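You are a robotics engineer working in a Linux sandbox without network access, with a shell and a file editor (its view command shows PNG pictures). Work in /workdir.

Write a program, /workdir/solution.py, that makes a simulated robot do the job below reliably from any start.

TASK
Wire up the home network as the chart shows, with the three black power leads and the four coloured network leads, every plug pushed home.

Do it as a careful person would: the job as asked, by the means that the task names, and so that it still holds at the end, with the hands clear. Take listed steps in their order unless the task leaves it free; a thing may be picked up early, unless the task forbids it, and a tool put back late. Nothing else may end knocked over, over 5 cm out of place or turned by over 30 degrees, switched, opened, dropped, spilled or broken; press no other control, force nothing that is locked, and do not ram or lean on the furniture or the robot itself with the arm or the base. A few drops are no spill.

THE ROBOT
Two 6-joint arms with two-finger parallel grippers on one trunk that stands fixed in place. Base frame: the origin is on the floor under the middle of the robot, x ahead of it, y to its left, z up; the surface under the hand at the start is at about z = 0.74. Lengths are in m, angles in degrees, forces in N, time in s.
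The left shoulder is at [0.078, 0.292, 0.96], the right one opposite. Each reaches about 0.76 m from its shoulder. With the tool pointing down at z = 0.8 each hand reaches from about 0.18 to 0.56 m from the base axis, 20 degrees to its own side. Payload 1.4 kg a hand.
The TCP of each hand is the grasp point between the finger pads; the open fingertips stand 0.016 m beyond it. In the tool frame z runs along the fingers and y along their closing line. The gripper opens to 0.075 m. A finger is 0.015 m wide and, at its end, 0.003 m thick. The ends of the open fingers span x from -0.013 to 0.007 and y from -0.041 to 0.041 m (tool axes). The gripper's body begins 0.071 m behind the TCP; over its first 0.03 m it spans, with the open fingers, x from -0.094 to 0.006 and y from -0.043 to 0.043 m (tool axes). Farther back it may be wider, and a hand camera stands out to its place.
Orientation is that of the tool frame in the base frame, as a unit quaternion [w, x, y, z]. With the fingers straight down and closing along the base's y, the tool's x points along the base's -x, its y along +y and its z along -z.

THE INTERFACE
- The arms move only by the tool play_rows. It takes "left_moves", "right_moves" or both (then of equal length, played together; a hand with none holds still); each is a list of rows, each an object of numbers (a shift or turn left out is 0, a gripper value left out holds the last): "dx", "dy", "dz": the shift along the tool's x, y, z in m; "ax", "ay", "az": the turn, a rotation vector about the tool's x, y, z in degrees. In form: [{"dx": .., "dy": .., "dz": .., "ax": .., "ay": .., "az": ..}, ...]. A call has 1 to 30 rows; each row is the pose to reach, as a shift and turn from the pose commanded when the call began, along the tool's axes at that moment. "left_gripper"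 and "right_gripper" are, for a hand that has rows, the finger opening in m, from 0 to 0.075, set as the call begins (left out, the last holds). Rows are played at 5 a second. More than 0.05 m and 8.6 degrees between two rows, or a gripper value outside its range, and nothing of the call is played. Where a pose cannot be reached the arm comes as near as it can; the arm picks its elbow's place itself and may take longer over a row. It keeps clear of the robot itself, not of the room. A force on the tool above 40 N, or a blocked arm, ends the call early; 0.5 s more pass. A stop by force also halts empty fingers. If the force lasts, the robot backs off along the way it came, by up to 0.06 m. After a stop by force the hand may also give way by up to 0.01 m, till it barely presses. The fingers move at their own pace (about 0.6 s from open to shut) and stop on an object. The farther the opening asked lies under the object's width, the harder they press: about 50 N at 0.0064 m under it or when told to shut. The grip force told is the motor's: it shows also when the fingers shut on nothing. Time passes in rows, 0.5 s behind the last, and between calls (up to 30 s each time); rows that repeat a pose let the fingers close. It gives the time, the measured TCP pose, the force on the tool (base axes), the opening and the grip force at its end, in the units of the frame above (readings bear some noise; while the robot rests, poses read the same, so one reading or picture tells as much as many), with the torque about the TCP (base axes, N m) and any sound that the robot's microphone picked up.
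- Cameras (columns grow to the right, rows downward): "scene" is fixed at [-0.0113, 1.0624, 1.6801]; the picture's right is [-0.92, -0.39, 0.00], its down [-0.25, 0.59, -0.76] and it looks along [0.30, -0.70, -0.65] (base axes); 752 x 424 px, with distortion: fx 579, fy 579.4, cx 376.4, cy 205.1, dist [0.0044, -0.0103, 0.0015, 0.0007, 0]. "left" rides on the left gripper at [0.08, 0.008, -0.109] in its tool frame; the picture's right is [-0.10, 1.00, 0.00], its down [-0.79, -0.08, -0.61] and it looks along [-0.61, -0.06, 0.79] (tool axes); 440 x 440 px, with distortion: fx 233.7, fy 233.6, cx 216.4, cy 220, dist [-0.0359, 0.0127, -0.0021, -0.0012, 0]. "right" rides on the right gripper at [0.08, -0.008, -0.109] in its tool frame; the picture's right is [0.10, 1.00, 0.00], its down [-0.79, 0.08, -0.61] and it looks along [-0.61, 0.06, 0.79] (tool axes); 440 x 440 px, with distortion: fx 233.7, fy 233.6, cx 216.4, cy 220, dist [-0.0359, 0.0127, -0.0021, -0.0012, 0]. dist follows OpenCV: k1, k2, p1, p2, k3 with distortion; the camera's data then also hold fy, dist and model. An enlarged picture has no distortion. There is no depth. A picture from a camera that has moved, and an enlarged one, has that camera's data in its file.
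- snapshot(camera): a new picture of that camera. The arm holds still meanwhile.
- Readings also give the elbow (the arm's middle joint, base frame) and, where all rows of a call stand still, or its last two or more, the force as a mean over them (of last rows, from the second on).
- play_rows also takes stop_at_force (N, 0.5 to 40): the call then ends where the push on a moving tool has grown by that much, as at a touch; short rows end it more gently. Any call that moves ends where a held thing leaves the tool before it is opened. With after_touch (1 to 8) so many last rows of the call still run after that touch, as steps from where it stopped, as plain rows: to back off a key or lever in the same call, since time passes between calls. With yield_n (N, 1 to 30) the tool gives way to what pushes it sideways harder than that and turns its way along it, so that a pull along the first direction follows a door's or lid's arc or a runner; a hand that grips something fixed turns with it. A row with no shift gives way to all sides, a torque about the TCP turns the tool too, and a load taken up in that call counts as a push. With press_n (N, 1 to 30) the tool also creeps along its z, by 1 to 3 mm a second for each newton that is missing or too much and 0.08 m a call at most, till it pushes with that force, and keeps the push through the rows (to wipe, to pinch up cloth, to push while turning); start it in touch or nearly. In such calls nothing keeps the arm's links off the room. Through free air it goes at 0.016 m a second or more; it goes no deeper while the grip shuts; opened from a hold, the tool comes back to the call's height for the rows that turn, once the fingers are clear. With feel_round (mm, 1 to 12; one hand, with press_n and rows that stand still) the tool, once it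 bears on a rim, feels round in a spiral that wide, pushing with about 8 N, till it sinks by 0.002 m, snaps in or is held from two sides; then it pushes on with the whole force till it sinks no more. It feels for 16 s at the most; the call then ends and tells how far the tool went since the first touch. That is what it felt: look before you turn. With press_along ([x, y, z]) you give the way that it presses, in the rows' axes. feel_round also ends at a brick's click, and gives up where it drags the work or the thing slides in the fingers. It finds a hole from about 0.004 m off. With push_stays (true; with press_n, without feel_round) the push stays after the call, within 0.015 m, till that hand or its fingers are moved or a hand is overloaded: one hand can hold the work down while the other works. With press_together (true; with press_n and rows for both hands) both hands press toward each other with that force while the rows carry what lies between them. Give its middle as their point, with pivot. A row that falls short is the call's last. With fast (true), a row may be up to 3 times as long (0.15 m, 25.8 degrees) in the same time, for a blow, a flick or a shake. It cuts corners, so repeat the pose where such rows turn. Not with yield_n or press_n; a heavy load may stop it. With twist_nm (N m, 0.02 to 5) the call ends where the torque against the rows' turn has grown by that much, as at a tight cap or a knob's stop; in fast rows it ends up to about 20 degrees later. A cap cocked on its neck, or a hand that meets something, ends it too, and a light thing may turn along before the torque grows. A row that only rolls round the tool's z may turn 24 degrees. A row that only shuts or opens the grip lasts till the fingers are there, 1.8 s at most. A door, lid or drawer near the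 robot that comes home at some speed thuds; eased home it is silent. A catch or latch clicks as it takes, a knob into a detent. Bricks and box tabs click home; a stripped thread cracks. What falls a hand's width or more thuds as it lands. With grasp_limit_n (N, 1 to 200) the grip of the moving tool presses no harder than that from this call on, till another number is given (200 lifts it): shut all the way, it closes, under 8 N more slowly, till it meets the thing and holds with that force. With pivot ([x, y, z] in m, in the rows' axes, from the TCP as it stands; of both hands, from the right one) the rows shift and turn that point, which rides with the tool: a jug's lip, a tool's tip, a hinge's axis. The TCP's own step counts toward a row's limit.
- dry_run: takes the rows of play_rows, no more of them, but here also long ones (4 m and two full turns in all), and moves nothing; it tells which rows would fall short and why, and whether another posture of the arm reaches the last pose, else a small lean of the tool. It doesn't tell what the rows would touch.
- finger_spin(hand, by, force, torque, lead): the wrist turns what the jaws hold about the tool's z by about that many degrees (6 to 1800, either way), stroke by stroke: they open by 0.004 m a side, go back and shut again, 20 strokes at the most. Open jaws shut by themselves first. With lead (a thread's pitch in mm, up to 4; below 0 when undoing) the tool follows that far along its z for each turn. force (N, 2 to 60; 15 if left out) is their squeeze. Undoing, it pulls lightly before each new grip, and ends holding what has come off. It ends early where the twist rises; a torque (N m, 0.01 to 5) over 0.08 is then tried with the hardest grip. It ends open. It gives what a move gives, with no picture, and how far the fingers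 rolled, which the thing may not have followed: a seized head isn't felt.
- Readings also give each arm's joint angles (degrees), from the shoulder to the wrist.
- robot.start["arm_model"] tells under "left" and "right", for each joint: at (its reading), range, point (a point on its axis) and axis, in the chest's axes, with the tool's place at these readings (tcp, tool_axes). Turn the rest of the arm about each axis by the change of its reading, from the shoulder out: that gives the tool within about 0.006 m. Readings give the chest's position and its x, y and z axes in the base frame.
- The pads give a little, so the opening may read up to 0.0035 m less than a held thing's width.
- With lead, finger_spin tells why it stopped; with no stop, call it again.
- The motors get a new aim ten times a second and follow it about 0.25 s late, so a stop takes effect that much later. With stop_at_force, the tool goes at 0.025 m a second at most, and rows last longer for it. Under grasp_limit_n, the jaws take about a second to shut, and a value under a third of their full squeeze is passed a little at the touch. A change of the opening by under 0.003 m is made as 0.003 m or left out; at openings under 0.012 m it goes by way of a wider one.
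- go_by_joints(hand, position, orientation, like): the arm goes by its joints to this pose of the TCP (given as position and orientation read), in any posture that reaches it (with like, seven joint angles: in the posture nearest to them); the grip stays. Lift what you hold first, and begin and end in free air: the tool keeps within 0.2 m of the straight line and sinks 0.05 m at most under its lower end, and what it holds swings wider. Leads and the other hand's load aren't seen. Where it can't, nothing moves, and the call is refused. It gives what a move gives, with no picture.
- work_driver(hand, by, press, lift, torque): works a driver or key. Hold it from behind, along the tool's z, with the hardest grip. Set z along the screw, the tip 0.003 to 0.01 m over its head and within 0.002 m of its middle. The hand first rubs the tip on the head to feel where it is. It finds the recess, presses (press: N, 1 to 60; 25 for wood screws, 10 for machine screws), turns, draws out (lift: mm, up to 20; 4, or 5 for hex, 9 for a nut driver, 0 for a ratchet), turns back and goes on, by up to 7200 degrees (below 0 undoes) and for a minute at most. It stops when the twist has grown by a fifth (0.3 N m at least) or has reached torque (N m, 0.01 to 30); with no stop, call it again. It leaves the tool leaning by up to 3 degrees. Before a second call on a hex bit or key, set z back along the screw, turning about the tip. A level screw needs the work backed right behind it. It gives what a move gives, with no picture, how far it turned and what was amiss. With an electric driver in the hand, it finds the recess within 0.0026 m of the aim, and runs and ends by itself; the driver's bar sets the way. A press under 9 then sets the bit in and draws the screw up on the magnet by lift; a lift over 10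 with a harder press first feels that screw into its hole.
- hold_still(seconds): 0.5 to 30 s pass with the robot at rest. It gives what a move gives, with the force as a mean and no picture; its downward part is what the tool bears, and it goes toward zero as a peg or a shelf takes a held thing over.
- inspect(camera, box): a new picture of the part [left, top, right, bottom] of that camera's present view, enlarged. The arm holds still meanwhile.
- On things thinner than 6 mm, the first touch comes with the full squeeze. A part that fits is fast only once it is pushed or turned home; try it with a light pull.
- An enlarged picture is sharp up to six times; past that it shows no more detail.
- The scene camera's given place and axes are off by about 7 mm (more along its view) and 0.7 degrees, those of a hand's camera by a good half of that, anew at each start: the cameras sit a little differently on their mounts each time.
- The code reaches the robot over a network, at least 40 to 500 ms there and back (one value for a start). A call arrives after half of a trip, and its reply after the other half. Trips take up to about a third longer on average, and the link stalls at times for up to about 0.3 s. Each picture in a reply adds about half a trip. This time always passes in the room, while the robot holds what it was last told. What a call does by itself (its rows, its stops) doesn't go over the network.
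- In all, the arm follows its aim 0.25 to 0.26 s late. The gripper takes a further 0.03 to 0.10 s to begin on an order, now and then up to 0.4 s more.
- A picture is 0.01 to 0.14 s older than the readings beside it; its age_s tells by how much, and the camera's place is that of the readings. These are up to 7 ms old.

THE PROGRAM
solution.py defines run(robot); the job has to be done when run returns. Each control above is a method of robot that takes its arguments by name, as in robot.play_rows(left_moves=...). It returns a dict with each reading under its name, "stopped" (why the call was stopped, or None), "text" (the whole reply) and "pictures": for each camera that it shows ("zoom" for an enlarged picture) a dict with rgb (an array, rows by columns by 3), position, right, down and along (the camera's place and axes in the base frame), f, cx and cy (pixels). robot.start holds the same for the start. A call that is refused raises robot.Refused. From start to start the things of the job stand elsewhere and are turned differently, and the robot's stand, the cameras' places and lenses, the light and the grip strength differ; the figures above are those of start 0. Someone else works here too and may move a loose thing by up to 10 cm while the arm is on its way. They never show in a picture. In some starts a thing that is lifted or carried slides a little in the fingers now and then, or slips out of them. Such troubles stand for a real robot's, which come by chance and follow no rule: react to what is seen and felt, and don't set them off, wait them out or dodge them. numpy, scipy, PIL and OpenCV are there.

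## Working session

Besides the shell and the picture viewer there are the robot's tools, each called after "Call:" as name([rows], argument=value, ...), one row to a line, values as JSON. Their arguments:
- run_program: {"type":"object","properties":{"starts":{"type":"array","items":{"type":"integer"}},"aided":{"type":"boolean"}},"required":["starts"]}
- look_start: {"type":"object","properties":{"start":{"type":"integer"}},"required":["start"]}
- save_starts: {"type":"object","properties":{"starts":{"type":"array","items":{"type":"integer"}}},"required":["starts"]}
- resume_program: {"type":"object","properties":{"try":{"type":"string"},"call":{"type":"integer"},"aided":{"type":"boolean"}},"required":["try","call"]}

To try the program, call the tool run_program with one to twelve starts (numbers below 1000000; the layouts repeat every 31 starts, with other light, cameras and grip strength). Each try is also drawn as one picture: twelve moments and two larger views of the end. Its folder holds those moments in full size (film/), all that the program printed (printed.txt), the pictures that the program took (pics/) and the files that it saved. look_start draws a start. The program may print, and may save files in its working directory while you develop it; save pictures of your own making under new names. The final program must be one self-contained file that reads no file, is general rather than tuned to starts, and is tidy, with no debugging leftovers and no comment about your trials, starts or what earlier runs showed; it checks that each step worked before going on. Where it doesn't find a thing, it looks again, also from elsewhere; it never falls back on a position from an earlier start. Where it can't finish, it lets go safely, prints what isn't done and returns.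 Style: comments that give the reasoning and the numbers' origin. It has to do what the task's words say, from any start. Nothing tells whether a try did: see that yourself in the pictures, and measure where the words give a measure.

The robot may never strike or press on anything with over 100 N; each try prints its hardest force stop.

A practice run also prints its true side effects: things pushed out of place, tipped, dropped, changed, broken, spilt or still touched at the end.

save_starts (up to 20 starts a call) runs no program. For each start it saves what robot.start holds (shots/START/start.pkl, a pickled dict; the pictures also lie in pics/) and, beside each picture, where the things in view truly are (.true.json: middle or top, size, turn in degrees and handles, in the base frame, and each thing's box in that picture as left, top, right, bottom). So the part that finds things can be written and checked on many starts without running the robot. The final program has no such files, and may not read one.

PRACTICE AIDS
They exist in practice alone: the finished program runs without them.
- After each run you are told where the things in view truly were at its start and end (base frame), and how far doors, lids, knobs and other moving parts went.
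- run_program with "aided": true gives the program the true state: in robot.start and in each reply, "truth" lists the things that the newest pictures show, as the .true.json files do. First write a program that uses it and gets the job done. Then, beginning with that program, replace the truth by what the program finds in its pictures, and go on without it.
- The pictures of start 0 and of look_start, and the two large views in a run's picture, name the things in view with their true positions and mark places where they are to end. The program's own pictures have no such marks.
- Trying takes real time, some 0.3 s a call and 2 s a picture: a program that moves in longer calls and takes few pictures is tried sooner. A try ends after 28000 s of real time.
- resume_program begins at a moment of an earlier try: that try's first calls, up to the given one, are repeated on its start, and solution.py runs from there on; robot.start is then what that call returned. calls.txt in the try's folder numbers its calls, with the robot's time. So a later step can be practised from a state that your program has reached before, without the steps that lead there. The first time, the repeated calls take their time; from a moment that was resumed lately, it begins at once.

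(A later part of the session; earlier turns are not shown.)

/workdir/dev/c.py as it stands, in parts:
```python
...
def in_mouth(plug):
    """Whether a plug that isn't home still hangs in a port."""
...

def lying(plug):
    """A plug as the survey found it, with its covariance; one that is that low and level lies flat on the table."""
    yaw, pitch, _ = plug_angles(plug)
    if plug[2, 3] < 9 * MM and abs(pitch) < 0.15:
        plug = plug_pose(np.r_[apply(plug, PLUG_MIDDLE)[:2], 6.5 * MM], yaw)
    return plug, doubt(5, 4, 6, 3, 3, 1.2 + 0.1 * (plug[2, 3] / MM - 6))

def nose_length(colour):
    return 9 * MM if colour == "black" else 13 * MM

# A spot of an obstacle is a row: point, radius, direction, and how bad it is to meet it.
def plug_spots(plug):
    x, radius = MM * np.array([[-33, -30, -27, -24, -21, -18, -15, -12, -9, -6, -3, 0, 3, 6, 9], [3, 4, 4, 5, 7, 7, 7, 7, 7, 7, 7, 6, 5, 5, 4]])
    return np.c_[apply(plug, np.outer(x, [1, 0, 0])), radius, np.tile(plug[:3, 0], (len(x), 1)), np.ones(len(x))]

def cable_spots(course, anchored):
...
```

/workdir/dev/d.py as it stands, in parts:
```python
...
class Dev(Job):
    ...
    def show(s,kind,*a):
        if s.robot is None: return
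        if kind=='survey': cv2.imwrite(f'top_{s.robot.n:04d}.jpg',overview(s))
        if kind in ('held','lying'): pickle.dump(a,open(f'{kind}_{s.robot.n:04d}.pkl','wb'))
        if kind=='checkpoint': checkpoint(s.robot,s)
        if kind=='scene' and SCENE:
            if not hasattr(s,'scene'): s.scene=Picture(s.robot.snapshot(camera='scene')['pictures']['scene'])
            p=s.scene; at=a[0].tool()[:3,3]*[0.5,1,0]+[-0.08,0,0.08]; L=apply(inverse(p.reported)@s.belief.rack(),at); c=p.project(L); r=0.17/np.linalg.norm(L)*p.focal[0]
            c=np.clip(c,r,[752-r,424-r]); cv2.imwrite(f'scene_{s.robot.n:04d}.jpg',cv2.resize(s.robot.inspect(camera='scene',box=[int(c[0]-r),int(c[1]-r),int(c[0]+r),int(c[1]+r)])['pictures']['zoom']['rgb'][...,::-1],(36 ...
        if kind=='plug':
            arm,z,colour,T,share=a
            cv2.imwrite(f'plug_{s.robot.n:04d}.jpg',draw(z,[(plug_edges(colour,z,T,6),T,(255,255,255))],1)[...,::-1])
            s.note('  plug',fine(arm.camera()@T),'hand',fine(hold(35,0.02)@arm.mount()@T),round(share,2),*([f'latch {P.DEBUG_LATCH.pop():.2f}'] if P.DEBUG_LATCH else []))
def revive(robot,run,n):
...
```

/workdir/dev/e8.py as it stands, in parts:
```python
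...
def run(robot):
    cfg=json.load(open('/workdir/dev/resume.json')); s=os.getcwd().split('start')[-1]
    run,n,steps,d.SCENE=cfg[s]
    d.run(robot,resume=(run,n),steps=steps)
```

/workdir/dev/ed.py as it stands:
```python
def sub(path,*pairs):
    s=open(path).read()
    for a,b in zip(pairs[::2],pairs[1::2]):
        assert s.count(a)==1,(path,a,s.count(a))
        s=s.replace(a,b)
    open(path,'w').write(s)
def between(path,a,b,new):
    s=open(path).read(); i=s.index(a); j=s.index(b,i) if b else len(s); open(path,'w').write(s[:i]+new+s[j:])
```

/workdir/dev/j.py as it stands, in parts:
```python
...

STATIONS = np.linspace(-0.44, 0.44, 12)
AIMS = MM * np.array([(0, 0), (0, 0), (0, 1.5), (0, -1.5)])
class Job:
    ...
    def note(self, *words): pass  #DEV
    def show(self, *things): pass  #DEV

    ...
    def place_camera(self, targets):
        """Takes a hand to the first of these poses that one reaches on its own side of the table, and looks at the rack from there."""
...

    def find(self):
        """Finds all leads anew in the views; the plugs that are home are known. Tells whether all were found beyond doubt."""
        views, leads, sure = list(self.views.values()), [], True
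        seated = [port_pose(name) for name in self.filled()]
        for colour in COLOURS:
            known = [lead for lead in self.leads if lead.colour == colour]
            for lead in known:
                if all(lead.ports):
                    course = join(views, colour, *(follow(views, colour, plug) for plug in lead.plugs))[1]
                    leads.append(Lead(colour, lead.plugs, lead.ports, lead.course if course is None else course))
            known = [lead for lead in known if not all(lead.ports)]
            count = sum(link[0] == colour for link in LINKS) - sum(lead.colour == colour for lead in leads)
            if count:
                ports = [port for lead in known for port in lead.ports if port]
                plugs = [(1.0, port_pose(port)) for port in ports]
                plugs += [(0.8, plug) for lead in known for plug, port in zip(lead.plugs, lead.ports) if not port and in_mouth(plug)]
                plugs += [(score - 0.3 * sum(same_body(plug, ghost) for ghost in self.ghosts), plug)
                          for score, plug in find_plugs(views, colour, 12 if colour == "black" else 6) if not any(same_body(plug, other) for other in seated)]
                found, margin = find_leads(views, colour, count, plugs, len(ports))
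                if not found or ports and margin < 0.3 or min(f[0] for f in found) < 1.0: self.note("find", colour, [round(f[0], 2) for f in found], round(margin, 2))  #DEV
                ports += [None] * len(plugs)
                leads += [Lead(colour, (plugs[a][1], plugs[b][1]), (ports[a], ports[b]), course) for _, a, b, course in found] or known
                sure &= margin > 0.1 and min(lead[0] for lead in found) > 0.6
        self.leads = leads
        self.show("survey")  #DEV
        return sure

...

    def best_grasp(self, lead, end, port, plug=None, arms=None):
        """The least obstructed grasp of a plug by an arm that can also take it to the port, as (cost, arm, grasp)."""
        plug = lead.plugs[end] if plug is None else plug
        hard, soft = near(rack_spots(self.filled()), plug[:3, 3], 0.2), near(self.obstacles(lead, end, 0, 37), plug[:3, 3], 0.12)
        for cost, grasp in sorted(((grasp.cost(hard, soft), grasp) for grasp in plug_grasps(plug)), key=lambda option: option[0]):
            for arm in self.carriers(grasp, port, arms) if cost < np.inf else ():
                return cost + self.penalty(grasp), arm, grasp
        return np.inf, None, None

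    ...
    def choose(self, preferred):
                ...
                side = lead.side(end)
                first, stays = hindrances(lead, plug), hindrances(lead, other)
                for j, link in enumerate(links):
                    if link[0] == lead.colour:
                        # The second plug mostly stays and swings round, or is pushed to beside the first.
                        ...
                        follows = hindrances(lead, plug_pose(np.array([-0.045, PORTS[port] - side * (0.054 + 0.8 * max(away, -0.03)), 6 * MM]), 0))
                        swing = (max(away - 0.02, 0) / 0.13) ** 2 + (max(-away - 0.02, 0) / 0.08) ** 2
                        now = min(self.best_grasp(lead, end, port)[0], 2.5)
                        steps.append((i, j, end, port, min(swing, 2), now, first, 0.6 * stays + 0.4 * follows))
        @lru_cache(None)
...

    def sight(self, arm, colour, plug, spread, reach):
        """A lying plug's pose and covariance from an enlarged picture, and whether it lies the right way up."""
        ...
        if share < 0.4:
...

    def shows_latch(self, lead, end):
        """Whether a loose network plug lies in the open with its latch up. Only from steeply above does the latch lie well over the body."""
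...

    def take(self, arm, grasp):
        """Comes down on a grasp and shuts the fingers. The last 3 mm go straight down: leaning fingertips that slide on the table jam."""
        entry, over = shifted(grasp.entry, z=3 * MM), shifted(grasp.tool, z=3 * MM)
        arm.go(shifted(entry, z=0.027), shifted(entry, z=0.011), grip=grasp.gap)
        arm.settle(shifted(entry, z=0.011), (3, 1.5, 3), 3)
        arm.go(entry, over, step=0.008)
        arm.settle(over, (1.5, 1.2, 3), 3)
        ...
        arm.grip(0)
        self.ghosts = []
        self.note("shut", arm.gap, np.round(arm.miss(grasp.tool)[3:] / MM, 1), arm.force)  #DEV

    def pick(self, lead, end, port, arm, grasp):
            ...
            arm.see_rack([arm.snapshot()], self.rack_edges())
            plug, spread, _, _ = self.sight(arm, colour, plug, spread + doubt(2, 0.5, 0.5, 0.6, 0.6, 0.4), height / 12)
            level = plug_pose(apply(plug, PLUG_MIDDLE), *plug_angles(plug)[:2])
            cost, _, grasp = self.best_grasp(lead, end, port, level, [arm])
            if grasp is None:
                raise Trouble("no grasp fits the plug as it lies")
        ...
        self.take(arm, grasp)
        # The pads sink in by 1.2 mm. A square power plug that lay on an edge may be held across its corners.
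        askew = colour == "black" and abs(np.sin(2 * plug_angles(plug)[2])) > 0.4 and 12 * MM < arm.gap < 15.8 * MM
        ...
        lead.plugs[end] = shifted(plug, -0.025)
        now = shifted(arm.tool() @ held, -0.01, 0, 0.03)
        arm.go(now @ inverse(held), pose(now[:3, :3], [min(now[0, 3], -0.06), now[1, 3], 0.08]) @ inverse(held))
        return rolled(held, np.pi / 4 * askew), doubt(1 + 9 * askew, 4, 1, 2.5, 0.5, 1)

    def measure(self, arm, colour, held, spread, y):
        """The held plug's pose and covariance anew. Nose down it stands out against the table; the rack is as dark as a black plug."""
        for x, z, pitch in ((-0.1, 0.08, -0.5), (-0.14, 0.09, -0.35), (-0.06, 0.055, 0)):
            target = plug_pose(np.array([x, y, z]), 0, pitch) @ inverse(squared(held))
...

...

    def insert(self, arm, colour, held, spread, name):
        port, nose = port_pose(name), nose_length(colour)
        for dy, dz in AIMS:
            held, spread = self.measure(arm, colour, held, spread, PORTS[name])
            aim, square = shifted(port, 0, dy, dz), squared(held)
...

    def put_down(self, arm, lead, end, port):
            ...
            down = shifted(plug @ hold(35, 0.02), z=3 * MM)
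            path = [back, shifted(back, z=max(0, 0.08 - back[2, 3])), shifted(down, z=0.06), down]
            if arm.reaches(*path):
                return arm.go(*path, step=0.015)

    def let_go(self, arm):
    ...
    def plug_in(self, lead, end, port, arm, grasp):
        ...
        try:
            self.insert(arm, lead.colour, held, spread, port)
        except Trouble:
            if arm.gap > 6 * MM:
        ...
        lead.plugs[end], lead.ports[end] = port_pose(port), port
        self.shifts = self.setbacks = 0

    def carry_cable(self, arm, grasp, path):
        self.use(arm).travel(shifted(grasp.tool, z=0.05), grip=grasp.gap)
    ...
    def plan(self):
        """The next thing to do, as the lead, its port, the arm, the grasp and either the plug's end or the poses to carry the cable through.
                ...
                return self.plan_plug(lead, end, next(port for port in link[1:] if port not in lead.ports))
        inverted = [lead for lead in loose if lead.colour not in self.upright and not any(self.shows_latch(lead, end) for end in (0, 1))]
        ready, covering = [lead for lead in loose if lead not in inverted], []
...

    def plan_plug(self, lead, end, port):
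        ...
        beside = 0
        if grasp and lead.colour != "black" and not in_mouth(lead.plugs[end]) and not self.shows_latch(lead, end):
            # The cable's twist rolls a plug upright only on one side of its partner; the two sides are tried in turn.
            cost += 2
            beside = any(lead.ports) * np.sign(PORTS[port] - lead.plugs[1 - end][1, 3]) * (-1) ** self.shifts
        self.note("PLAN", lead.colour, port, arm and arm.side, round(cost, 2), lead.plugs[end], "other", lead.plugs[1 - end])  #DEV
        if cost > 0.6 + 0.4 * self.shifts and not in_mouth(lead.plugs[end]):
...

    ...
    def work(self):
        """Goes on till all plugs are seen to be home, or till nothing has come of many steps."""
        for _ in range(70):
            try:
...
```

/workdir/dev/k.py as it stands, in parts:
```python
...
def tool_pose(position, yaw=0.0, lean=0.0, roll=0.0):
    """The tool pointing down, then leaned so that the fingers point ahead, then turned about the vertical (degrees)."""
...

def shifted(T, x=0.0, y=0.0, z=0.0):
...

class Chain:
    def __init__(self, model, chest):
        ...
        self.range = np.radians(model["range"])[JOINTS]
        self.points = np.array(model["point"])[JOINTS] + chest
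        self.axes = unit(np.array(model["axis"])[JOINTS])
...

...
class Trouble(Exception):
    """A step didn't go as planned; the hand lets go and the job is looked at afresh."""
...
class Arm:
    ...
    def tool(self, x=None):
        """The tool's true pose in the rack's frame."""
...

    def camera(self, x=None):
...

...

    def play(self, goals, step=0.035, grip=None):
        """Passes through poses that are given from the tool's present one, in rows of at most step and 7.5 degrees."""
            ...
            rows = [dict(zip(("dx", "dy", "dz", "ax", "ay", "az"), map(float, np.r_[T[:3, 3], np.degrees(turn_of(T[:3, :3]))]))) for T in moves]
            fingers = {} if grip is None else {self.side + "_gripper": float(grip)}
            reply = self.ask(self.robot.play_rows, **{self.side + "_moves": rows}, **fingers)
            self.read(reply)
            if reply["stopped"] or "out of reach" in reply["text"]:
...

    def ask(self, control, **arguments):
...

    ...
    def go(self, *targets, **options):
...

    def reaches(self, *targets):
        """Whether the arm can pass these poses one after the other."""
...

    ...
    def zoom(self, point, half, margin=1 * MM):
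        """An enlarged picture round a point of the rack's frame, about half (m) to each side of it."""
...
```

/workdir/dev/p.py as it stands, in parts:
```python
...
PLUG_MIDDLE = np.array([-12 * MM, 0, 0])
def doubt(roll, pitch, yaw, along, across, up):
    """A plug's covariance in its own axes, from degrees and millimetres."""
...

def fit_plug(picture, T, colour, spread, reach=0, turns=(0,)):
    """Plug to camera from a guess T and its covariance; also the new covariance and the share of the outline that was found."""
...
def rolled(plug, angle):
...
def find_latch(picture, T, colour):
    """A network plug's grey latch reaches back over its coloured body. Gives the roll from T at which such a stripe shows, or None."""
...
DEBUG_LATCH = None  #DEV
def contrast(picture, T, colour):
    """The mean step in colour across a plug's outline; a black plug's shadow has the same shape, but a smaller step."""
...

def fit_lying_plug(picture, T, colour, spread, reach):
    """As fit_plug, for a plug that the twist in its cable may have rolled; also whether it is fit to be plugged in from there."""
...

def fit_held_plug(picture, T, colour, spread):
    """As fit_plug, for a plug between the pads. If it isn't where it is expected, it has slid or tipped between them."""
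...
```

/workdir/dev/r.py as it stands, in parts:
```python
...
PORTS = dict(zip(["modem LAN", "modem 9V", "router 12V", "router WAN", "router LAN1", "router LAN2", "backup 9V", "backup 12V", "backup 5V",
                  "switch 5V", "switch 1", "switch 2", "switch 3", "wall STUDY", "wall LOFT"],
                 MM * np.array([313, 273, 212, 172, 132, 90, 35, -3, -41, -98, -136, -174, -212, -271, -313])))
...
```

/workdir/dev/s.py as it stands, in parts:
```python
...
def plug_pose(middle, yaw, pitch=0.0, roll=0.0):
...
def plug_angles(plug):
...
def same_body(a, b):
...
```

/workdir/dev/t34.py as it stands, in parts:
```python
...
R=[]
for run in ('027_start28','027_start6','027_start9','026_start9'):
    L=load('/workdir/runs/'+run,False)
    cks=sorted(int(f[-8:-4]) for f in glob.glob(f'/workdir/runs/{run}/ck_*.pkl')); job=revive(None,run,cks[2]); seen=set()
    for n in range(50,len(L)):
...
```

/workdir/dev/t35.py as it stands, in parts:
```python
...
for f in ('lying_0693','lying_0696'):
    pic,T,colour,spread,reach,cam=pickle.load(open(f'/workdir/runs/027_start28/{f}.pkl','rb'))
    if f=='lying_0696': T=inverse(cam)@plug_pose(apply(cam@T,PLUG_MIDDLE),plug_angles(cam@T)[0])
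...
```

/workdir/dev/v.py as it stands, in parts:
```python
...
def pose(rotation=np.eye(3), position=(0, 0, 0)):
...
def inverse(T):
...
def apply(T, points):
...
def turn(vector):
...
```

View /workdir/tmp/a.png

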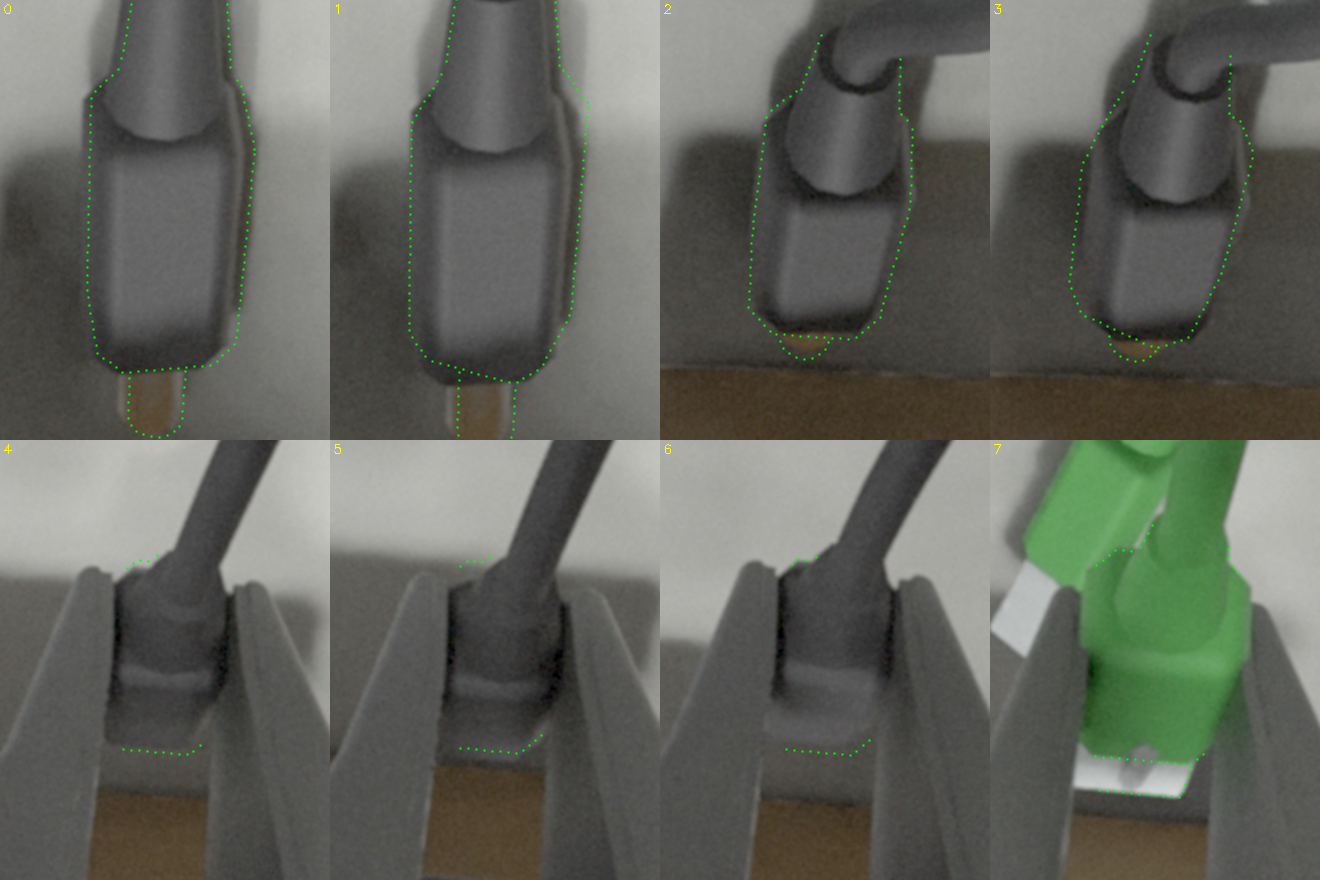

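```bash
cd /workdir/dev; cat > /tmp/e.py <<'E'
from ed import *
between('p.py','def fit_lying_plug(','def fit_held_plug','''def fit_lying_plug(picture, T, colour, spread, reach, rolls):
    """As fit_plug, for a plug that the twist in its cable may have rolled by one of these angles (degrees)."""
    fits = [fit_plug(picture, rolled(T, np.radians(roll)), colour, spread, reach, (-0.12, 0, 0.12)) for roll in rolls]
    return fits[np.argmax([contrast(picture, fit[0], colour) + 0.03 * (roll == 0) for fit, roll in zip(fits, rolls)])]

''')
sub('k.py','''        self.points = np.array''','''        self.range[2, 0] = np.radians(42)
        self.points = np.array''',
'def play(self, goals, step=0.035, grip=None):','def play(self, goals, step=0.035, grip=None, gently=False):',
'''            fingers = {} if grip is None else {self.side + "_gripper": float(grip)}
            reply = self.ask(self.robot.play_rows, **{self.side + "_moves": rows}, **fingers)
''','''            options = {self.side + "_moves": rows}
            if grip is not None:
                options[self.side + "_gripper"] = float(grip)
            if gently:
                options["stop_at_force"] = 20
            reply = self.ask(self.robot.play_rows, **options)
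''')
between('c.py','def lying(plug):','def nose_length','''def lying(plug):
    """A plug as it was seen from above, with its covariance; one that is that low and level lies on the table."""
    yaw, pitch, roll = plug_angles(plug)
    if plug[2, 3] < 9 * MM and abs(pitch) < 0.15:
        plug = plug_pose(np.r_[apply(plug, PLUG_MIDDLE)[:2], (6.5 + 3 * abs(np.sin(2 * roll))) * MM], yaw, 0, roll)
    return plug, doubt(5, 4, 6, 3, 3, 1.2 + 0.1 * abs(plug[2, 3] / MM - 6) + 3 * abs(pitch))

def graspable(plug, colour):
    """The frame in which to grasp a plug. The pads square a plug that is rolled by a few degrees, but jam on its corners beyond that.
    A power plug goes in at any roll, so it may be held by its corners."""
    yaw, pitch, roll = plug_angles(plug)
    roll = 0 if colour == "black" else np.sign(roll) * np.clip(abs(roll) - 0.1, 0, 0.7)
    return plug_pose(apply(plug, PLUG_MIDDLE), yaw, pitch, roll)

''')
sub('j.py','''        plug = lead.plugs[end] if plug is None else plug
''','''        plug = graspable(lead.plugs[end], lead.colour)
''','def best_grasp(self, lead, end, port, plug=None, arms=None):','def best_grasp(self, lead, end, port, arms=None):',
'score - 0.3 * sum(same_body(plug, ghost) for ghost in self.ghosts), plug)','score - 0.3 * max(self.misses(plug) - 1, 0), plug)',
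'''    def find(self):''','''    def misses(self, plug):
        return sum(same_body(plug, ghost) for ghost in self.ghosts)

    def find(self):''',
'(max(-away - 0.02, 0) / 0.08) ** 2','(max(-away - 0.015, 0) / 0.04) ** 2','min(swing, 2), now','min(swing, 4), now',
'not any(self.shows_latch(lead, end) for end in (0, 1))','not any(self.look_down(lead, end) for end in (0, 1))',
'''        if grasp and lead.colour != "black" and not in_mouth(lead.plugs[end]) and not self.shows_latch(lead, end):
            # The cable's twist rolls a plug upright only on one side of its partner; the two sides are tried in turn.
            cost += 2
            beside = any(lead.ports) * np.sign(PORTS[port] - lead.plugs[1 - end][1, 3]) * (-1) ** self.shifts
''','''        if cost < 2 + 0.4 * self.shifts and not in_mouth(lead.plugs[end]):
            upright = self.look_down(lead, end)
            cost, arm, grasp = self.best_grasp(lead, end, port)
            if not upright:
                # The cable's twist rolls a plug upright only on one side of its partner; the two sides are tried in turn.
                cost += 2
                beside = any(lead.ports) * np.sign(PORTS[port] - lead.plugs[1 - end][1, 3]) * (-1) ** self.shifts
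''')
between('j.py','    def sight(self','    def take(self','''    def sight(self, arm, colour, plug, spread, reach, rolls):
        """A lying plug's pose and covariance from an enlarged picture; also that picture and the share of the outline found in it.
        A black plug in a shadow shows little of its outline, so less is asked where a second survey has found it again."""
        picture = arm.zoom(apply(plug, PLUG_MIDDLE), 0.04)
        self.show("lying", picture, inverse(arm.camera()) @ plug, colour, spread, reach, arm.camera())  #DEV
        fitted, spread, share = fit_lying_plug(picture, inverse(arm.camera()) @ plug, colour, spread, reach, rolls)
        self.show("plug", arm, picture, colour, fitted, share)  #DEV
        if share < (0.15 if self.misses(plug) else 0.35):
            self.ghosts.append(plug)
            raise Trouble(f"a {colour} plug isn't where it was seen")
        return arm.camera() @ fitted, spread, picture, share

    def look_down(self, lead, end):
        """Learns how a loose plug is turned, from steeply above; tells whether it lies in the open and, if it has a latch, with that up."""
        plug, spread = lying(plug_pose(apply(lead.plugs[end], PLUG_MIDDLE), *plug_angles(lead.plugs[end])[:2]))
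        x, y, _ = apply(plug, PLUG_MIDDLE)
        arm = self.place_camera([tool_pose([x + ahead, y, 0.1], 0, lean) for ahead, lean in ((0.02, 10), (0, 10), (0.02, 20), (-0.02, 15), (0.04, 30), (0.01, 0))])
        if arm is None:
            return True
        keyed = lead.colour != "black"
        plug, _, picture, share = self.sight(arm, lead.colour, plug, spread + doubt(0, 7, 0, 1, 1, 0), 9 * MM, [0, -23, 23, 45] + [-45, 90] * keyed)
        level = inverse(arm.camera()) @ plug_pose(apply(plug, PLUG_MIDDLE), *plug_angles(plug)[:2])
        roll = find_latch(picture, level, lead.colour) if keyed else 0
        if keyed and roll is not None:
            fitted, _, share = fit_plug(picture, rolled(level, roll), lead.colour, spread, 2 * MM)
            lead.plugs[end] = arm.camera() @ fitted
            self.note("  latch", round(np.degrees(roll)), round(np.degrees(plug_angles(lead.plugs[end])[2])), round(share, 2))  #DEV
        elif share > 0.6:
            lead.plugs[end] = arm.camera() @ level
        return not keyed or roll is not None and share > 0.6

''')
sub('j.py','''        arm.go(shifted(entry, z=0.027), shifted(entry, z=0.011), grip=grasp.gap)
''','''        arm.go(shifted(entry, z=0.027), grip=grasp.gap)
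        arm.go(shifted(entry, z=0.011), gently=True)
''','arm.go(entry, over, step=0.008)','arm.go(entry, over, step=0.008, gently=True)',
'''        self.ghosts = []
        self.note("shut"''','''        self.note("shut"''',
'''            plug, spread, _, _ = self.sight(arm, colour, plug, spread + doubt(2, 0.5, 0.5, 0.6, 0.6, 0.4), height / 12)
            level = plug_pose(apply(plug, PLUG_MIDDLE), *plug_angles(plug)[:2])
            cost, _, grasp = self.best_grasp(lead, end, port, level, [arm])
''','''            rolls = [0, -23, 23, 45] if colour == "black" else [0]
            plug, spread, _, _ = self.sight(arm, colour, plug, spread + doubt(2, 0.5, 0.5, 0.6, 0.6, 0.4), height / 12, rolls)
            lead.plugs[end] = plug
            cost, _, grasp = self.best_grasp(lead, end, port, [arm])
''',
'''        # The pads sink in''','''        if arm.gap < 6 * MM:
            self.ghosts.append(plug)
        # The pads sink in''',
'''        now = shifted(arm.tool() @ held, -0.01, 0, 0.03)
        arm.go(now @ inverse(held), pose(now[:3, :3], [min(now[0, 3], -0.06), now[1, 3], 0.08]) @ inverse(held))
''','''        now = shifted(arm.tool() @ held, -0.01, 0, 0.03)
        arm.go(now @ inverse(held), pose(now[:3, :3], [min(now[0, 3], -0.06), now[1, 3], 0.08]) @ inverse(held))
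''',
'''((-0.1, 0.08, -0.5), (-0.14, 0.09, -0.35), (-0.06, 0.055, 0))''','''((-0.13, 0.075, -0.55), (-0.1, 0.08, -0.5), (-0.16, 0.09, -0.35), (-0.06, 0.055, 0))''',
'def insert(self, arm, colour, held, spread, name):','def insert(self, arm, colour, held, spread, name, y):',
'held, spread = self.measure(arm, colour, held, spread, PORTS[name])','held, spread = self.measure(arm, colour, held, spread, y)',
'''            self.insert(arm, lead.colour, held, spread, port)
''','''            # The plug is measured where its cable is slack.
            anchor = lead.plugs[1 - end][1, 3] if any(lead.ports) else PORTS[port]
            self.insert(arm, lead.colour, held, spread, port, np.clip(PORTS[port], anchor - 0.15, anchor + 0.15))
''',
'''            path = [back, shifted(back, z=max(0, 0.08 - back[2, 3])), shifted(down, z=0.06), down]
            if arm.reaches(*path):
                return arm.go(*path, step=0.015)
''','''            path = [back, shifted(back, z=max(0, 0.08 - back[2, 3])), shifted(down, z=0.06), shifted(down, z=0.025), down]
            if arm.reaches(*path):
                return arm.set_down(path)
''',
'''        arm.go(*path, step=0.015)
        self.note("laid"''','''        arm.set_down(path)
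        self.note("laid"''',
'self.shifts = self.setbacks = 0\n\n    def carry','self.ghosts, self.shifts, self.setbacks = [], 0, 0\n\n    def carry',
'for _ in range(70):','for _ in range(STEPS):','STATIONS = ','STEPS = 40\nSTATIONS = ')
sub('k.py','''    def reaches(''','''    def set_down(self, path):
        self.go(*path[:-1], step=0.015)
        self.go(path[-1], step=0.015, gently=True)

    def reaches(''')
sub('d.py',",*([f'latch {P.DEBUG_LATCH.pop():.2f}'] if P.DEBUG_LATCH else []))",")")
E
PYTHONPATH=. python /tmp/e.py; python - <<'E'
import sys; sys.path.insert(0,'/workdir/dev')
from d import *
for run,n in (('027_start30',514),('027_start6',779),('027_start28',73)):
    cks=sorted(int(f[-8:-4]) for f in glob.glob(f'/workdir/runs/{run}/ck_*.pkl')); n=min(cks,key=lambda c:abs(c-n))
    job=revive(None,run,n); job.find(); job.look_down=lambda l,e:True
    print(run,n,job.plan()[1:3])
E
sed -n '/def best_drag/,/def choose/p' j.py | grep path
```

```text
#0 PLAN green switch 3 right 0.0 (-152,-313,6|40,-0) other (-118,-355,6|40,0)
027_start30 519 (1, 'switch 3')
#0 PLAN green switch 3 right 4.8 (-88,-307,8|-23,1) other (-87,-384,6|-22,0)
#0 shift 0.37 right [-181. -278.   18.] 0.22 [-188. -281.   18.]
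027_start6 781 (1, 'switch 3')
#0 PLAN green switch 3 right 0.0 (-49,-288,6|-6,1) other (-57,-342,6|-6,-1)
027_start28 73 (1, 'switch 3')
                path = [shifted(grasp.tool, z=0.008), shifted(grasp.tool, ahead, y, 0.008), shifted(grasp.tool, ahead, y, 0.003)]
                if pinch_cost < np.inf and arm.reaches(*path):
                    return pinch_cost + cost, arm, grasp, path
```

```bash
cd /workdir; cat solution.py; ls dev; wc -l dev/{v,r,p,k,s,c,j,d}.py
```

```text
import sys
sys.path.insert(0,"/workdir/dev")
from d import run
__pycache__
ba.py
brief.py
c.py
d.py
e1.py
e2.py
e3.py
e4.py
e5.py
e6.py
e7.py
e8.py
e9.py
ed.py
fingerfit.py
g.py
h.py
j.py
j_old.py
k.py
p.py
r.py
r_old.py
rackfit.py
resume.json
s.py
t1.py
t10.py
t11.py
t12.py
t13.py
t14.py
t15.py
t16.py
t17.py
t18.py
t19.py
t2.py
t20.py
t21.py
t22.py
t23.py
t24.py
t25.py
t26.py
t27.py
t28.py
t29.py
t3.py
t30.py
t31.py
t32.py
t33.py
t34.py
t35.py
t4.py
t5.py
t6.py
t7.py
t8.py
t9.py
tops.py
v.py
   197 dev/v.py
   124 dev/r.py
   122 dev/p.py
   295 dev/k.py
   241 dev/s.py
   133 dev/c.py
   587 dev/j.py
    61 dev/d.py
  1760 total
```

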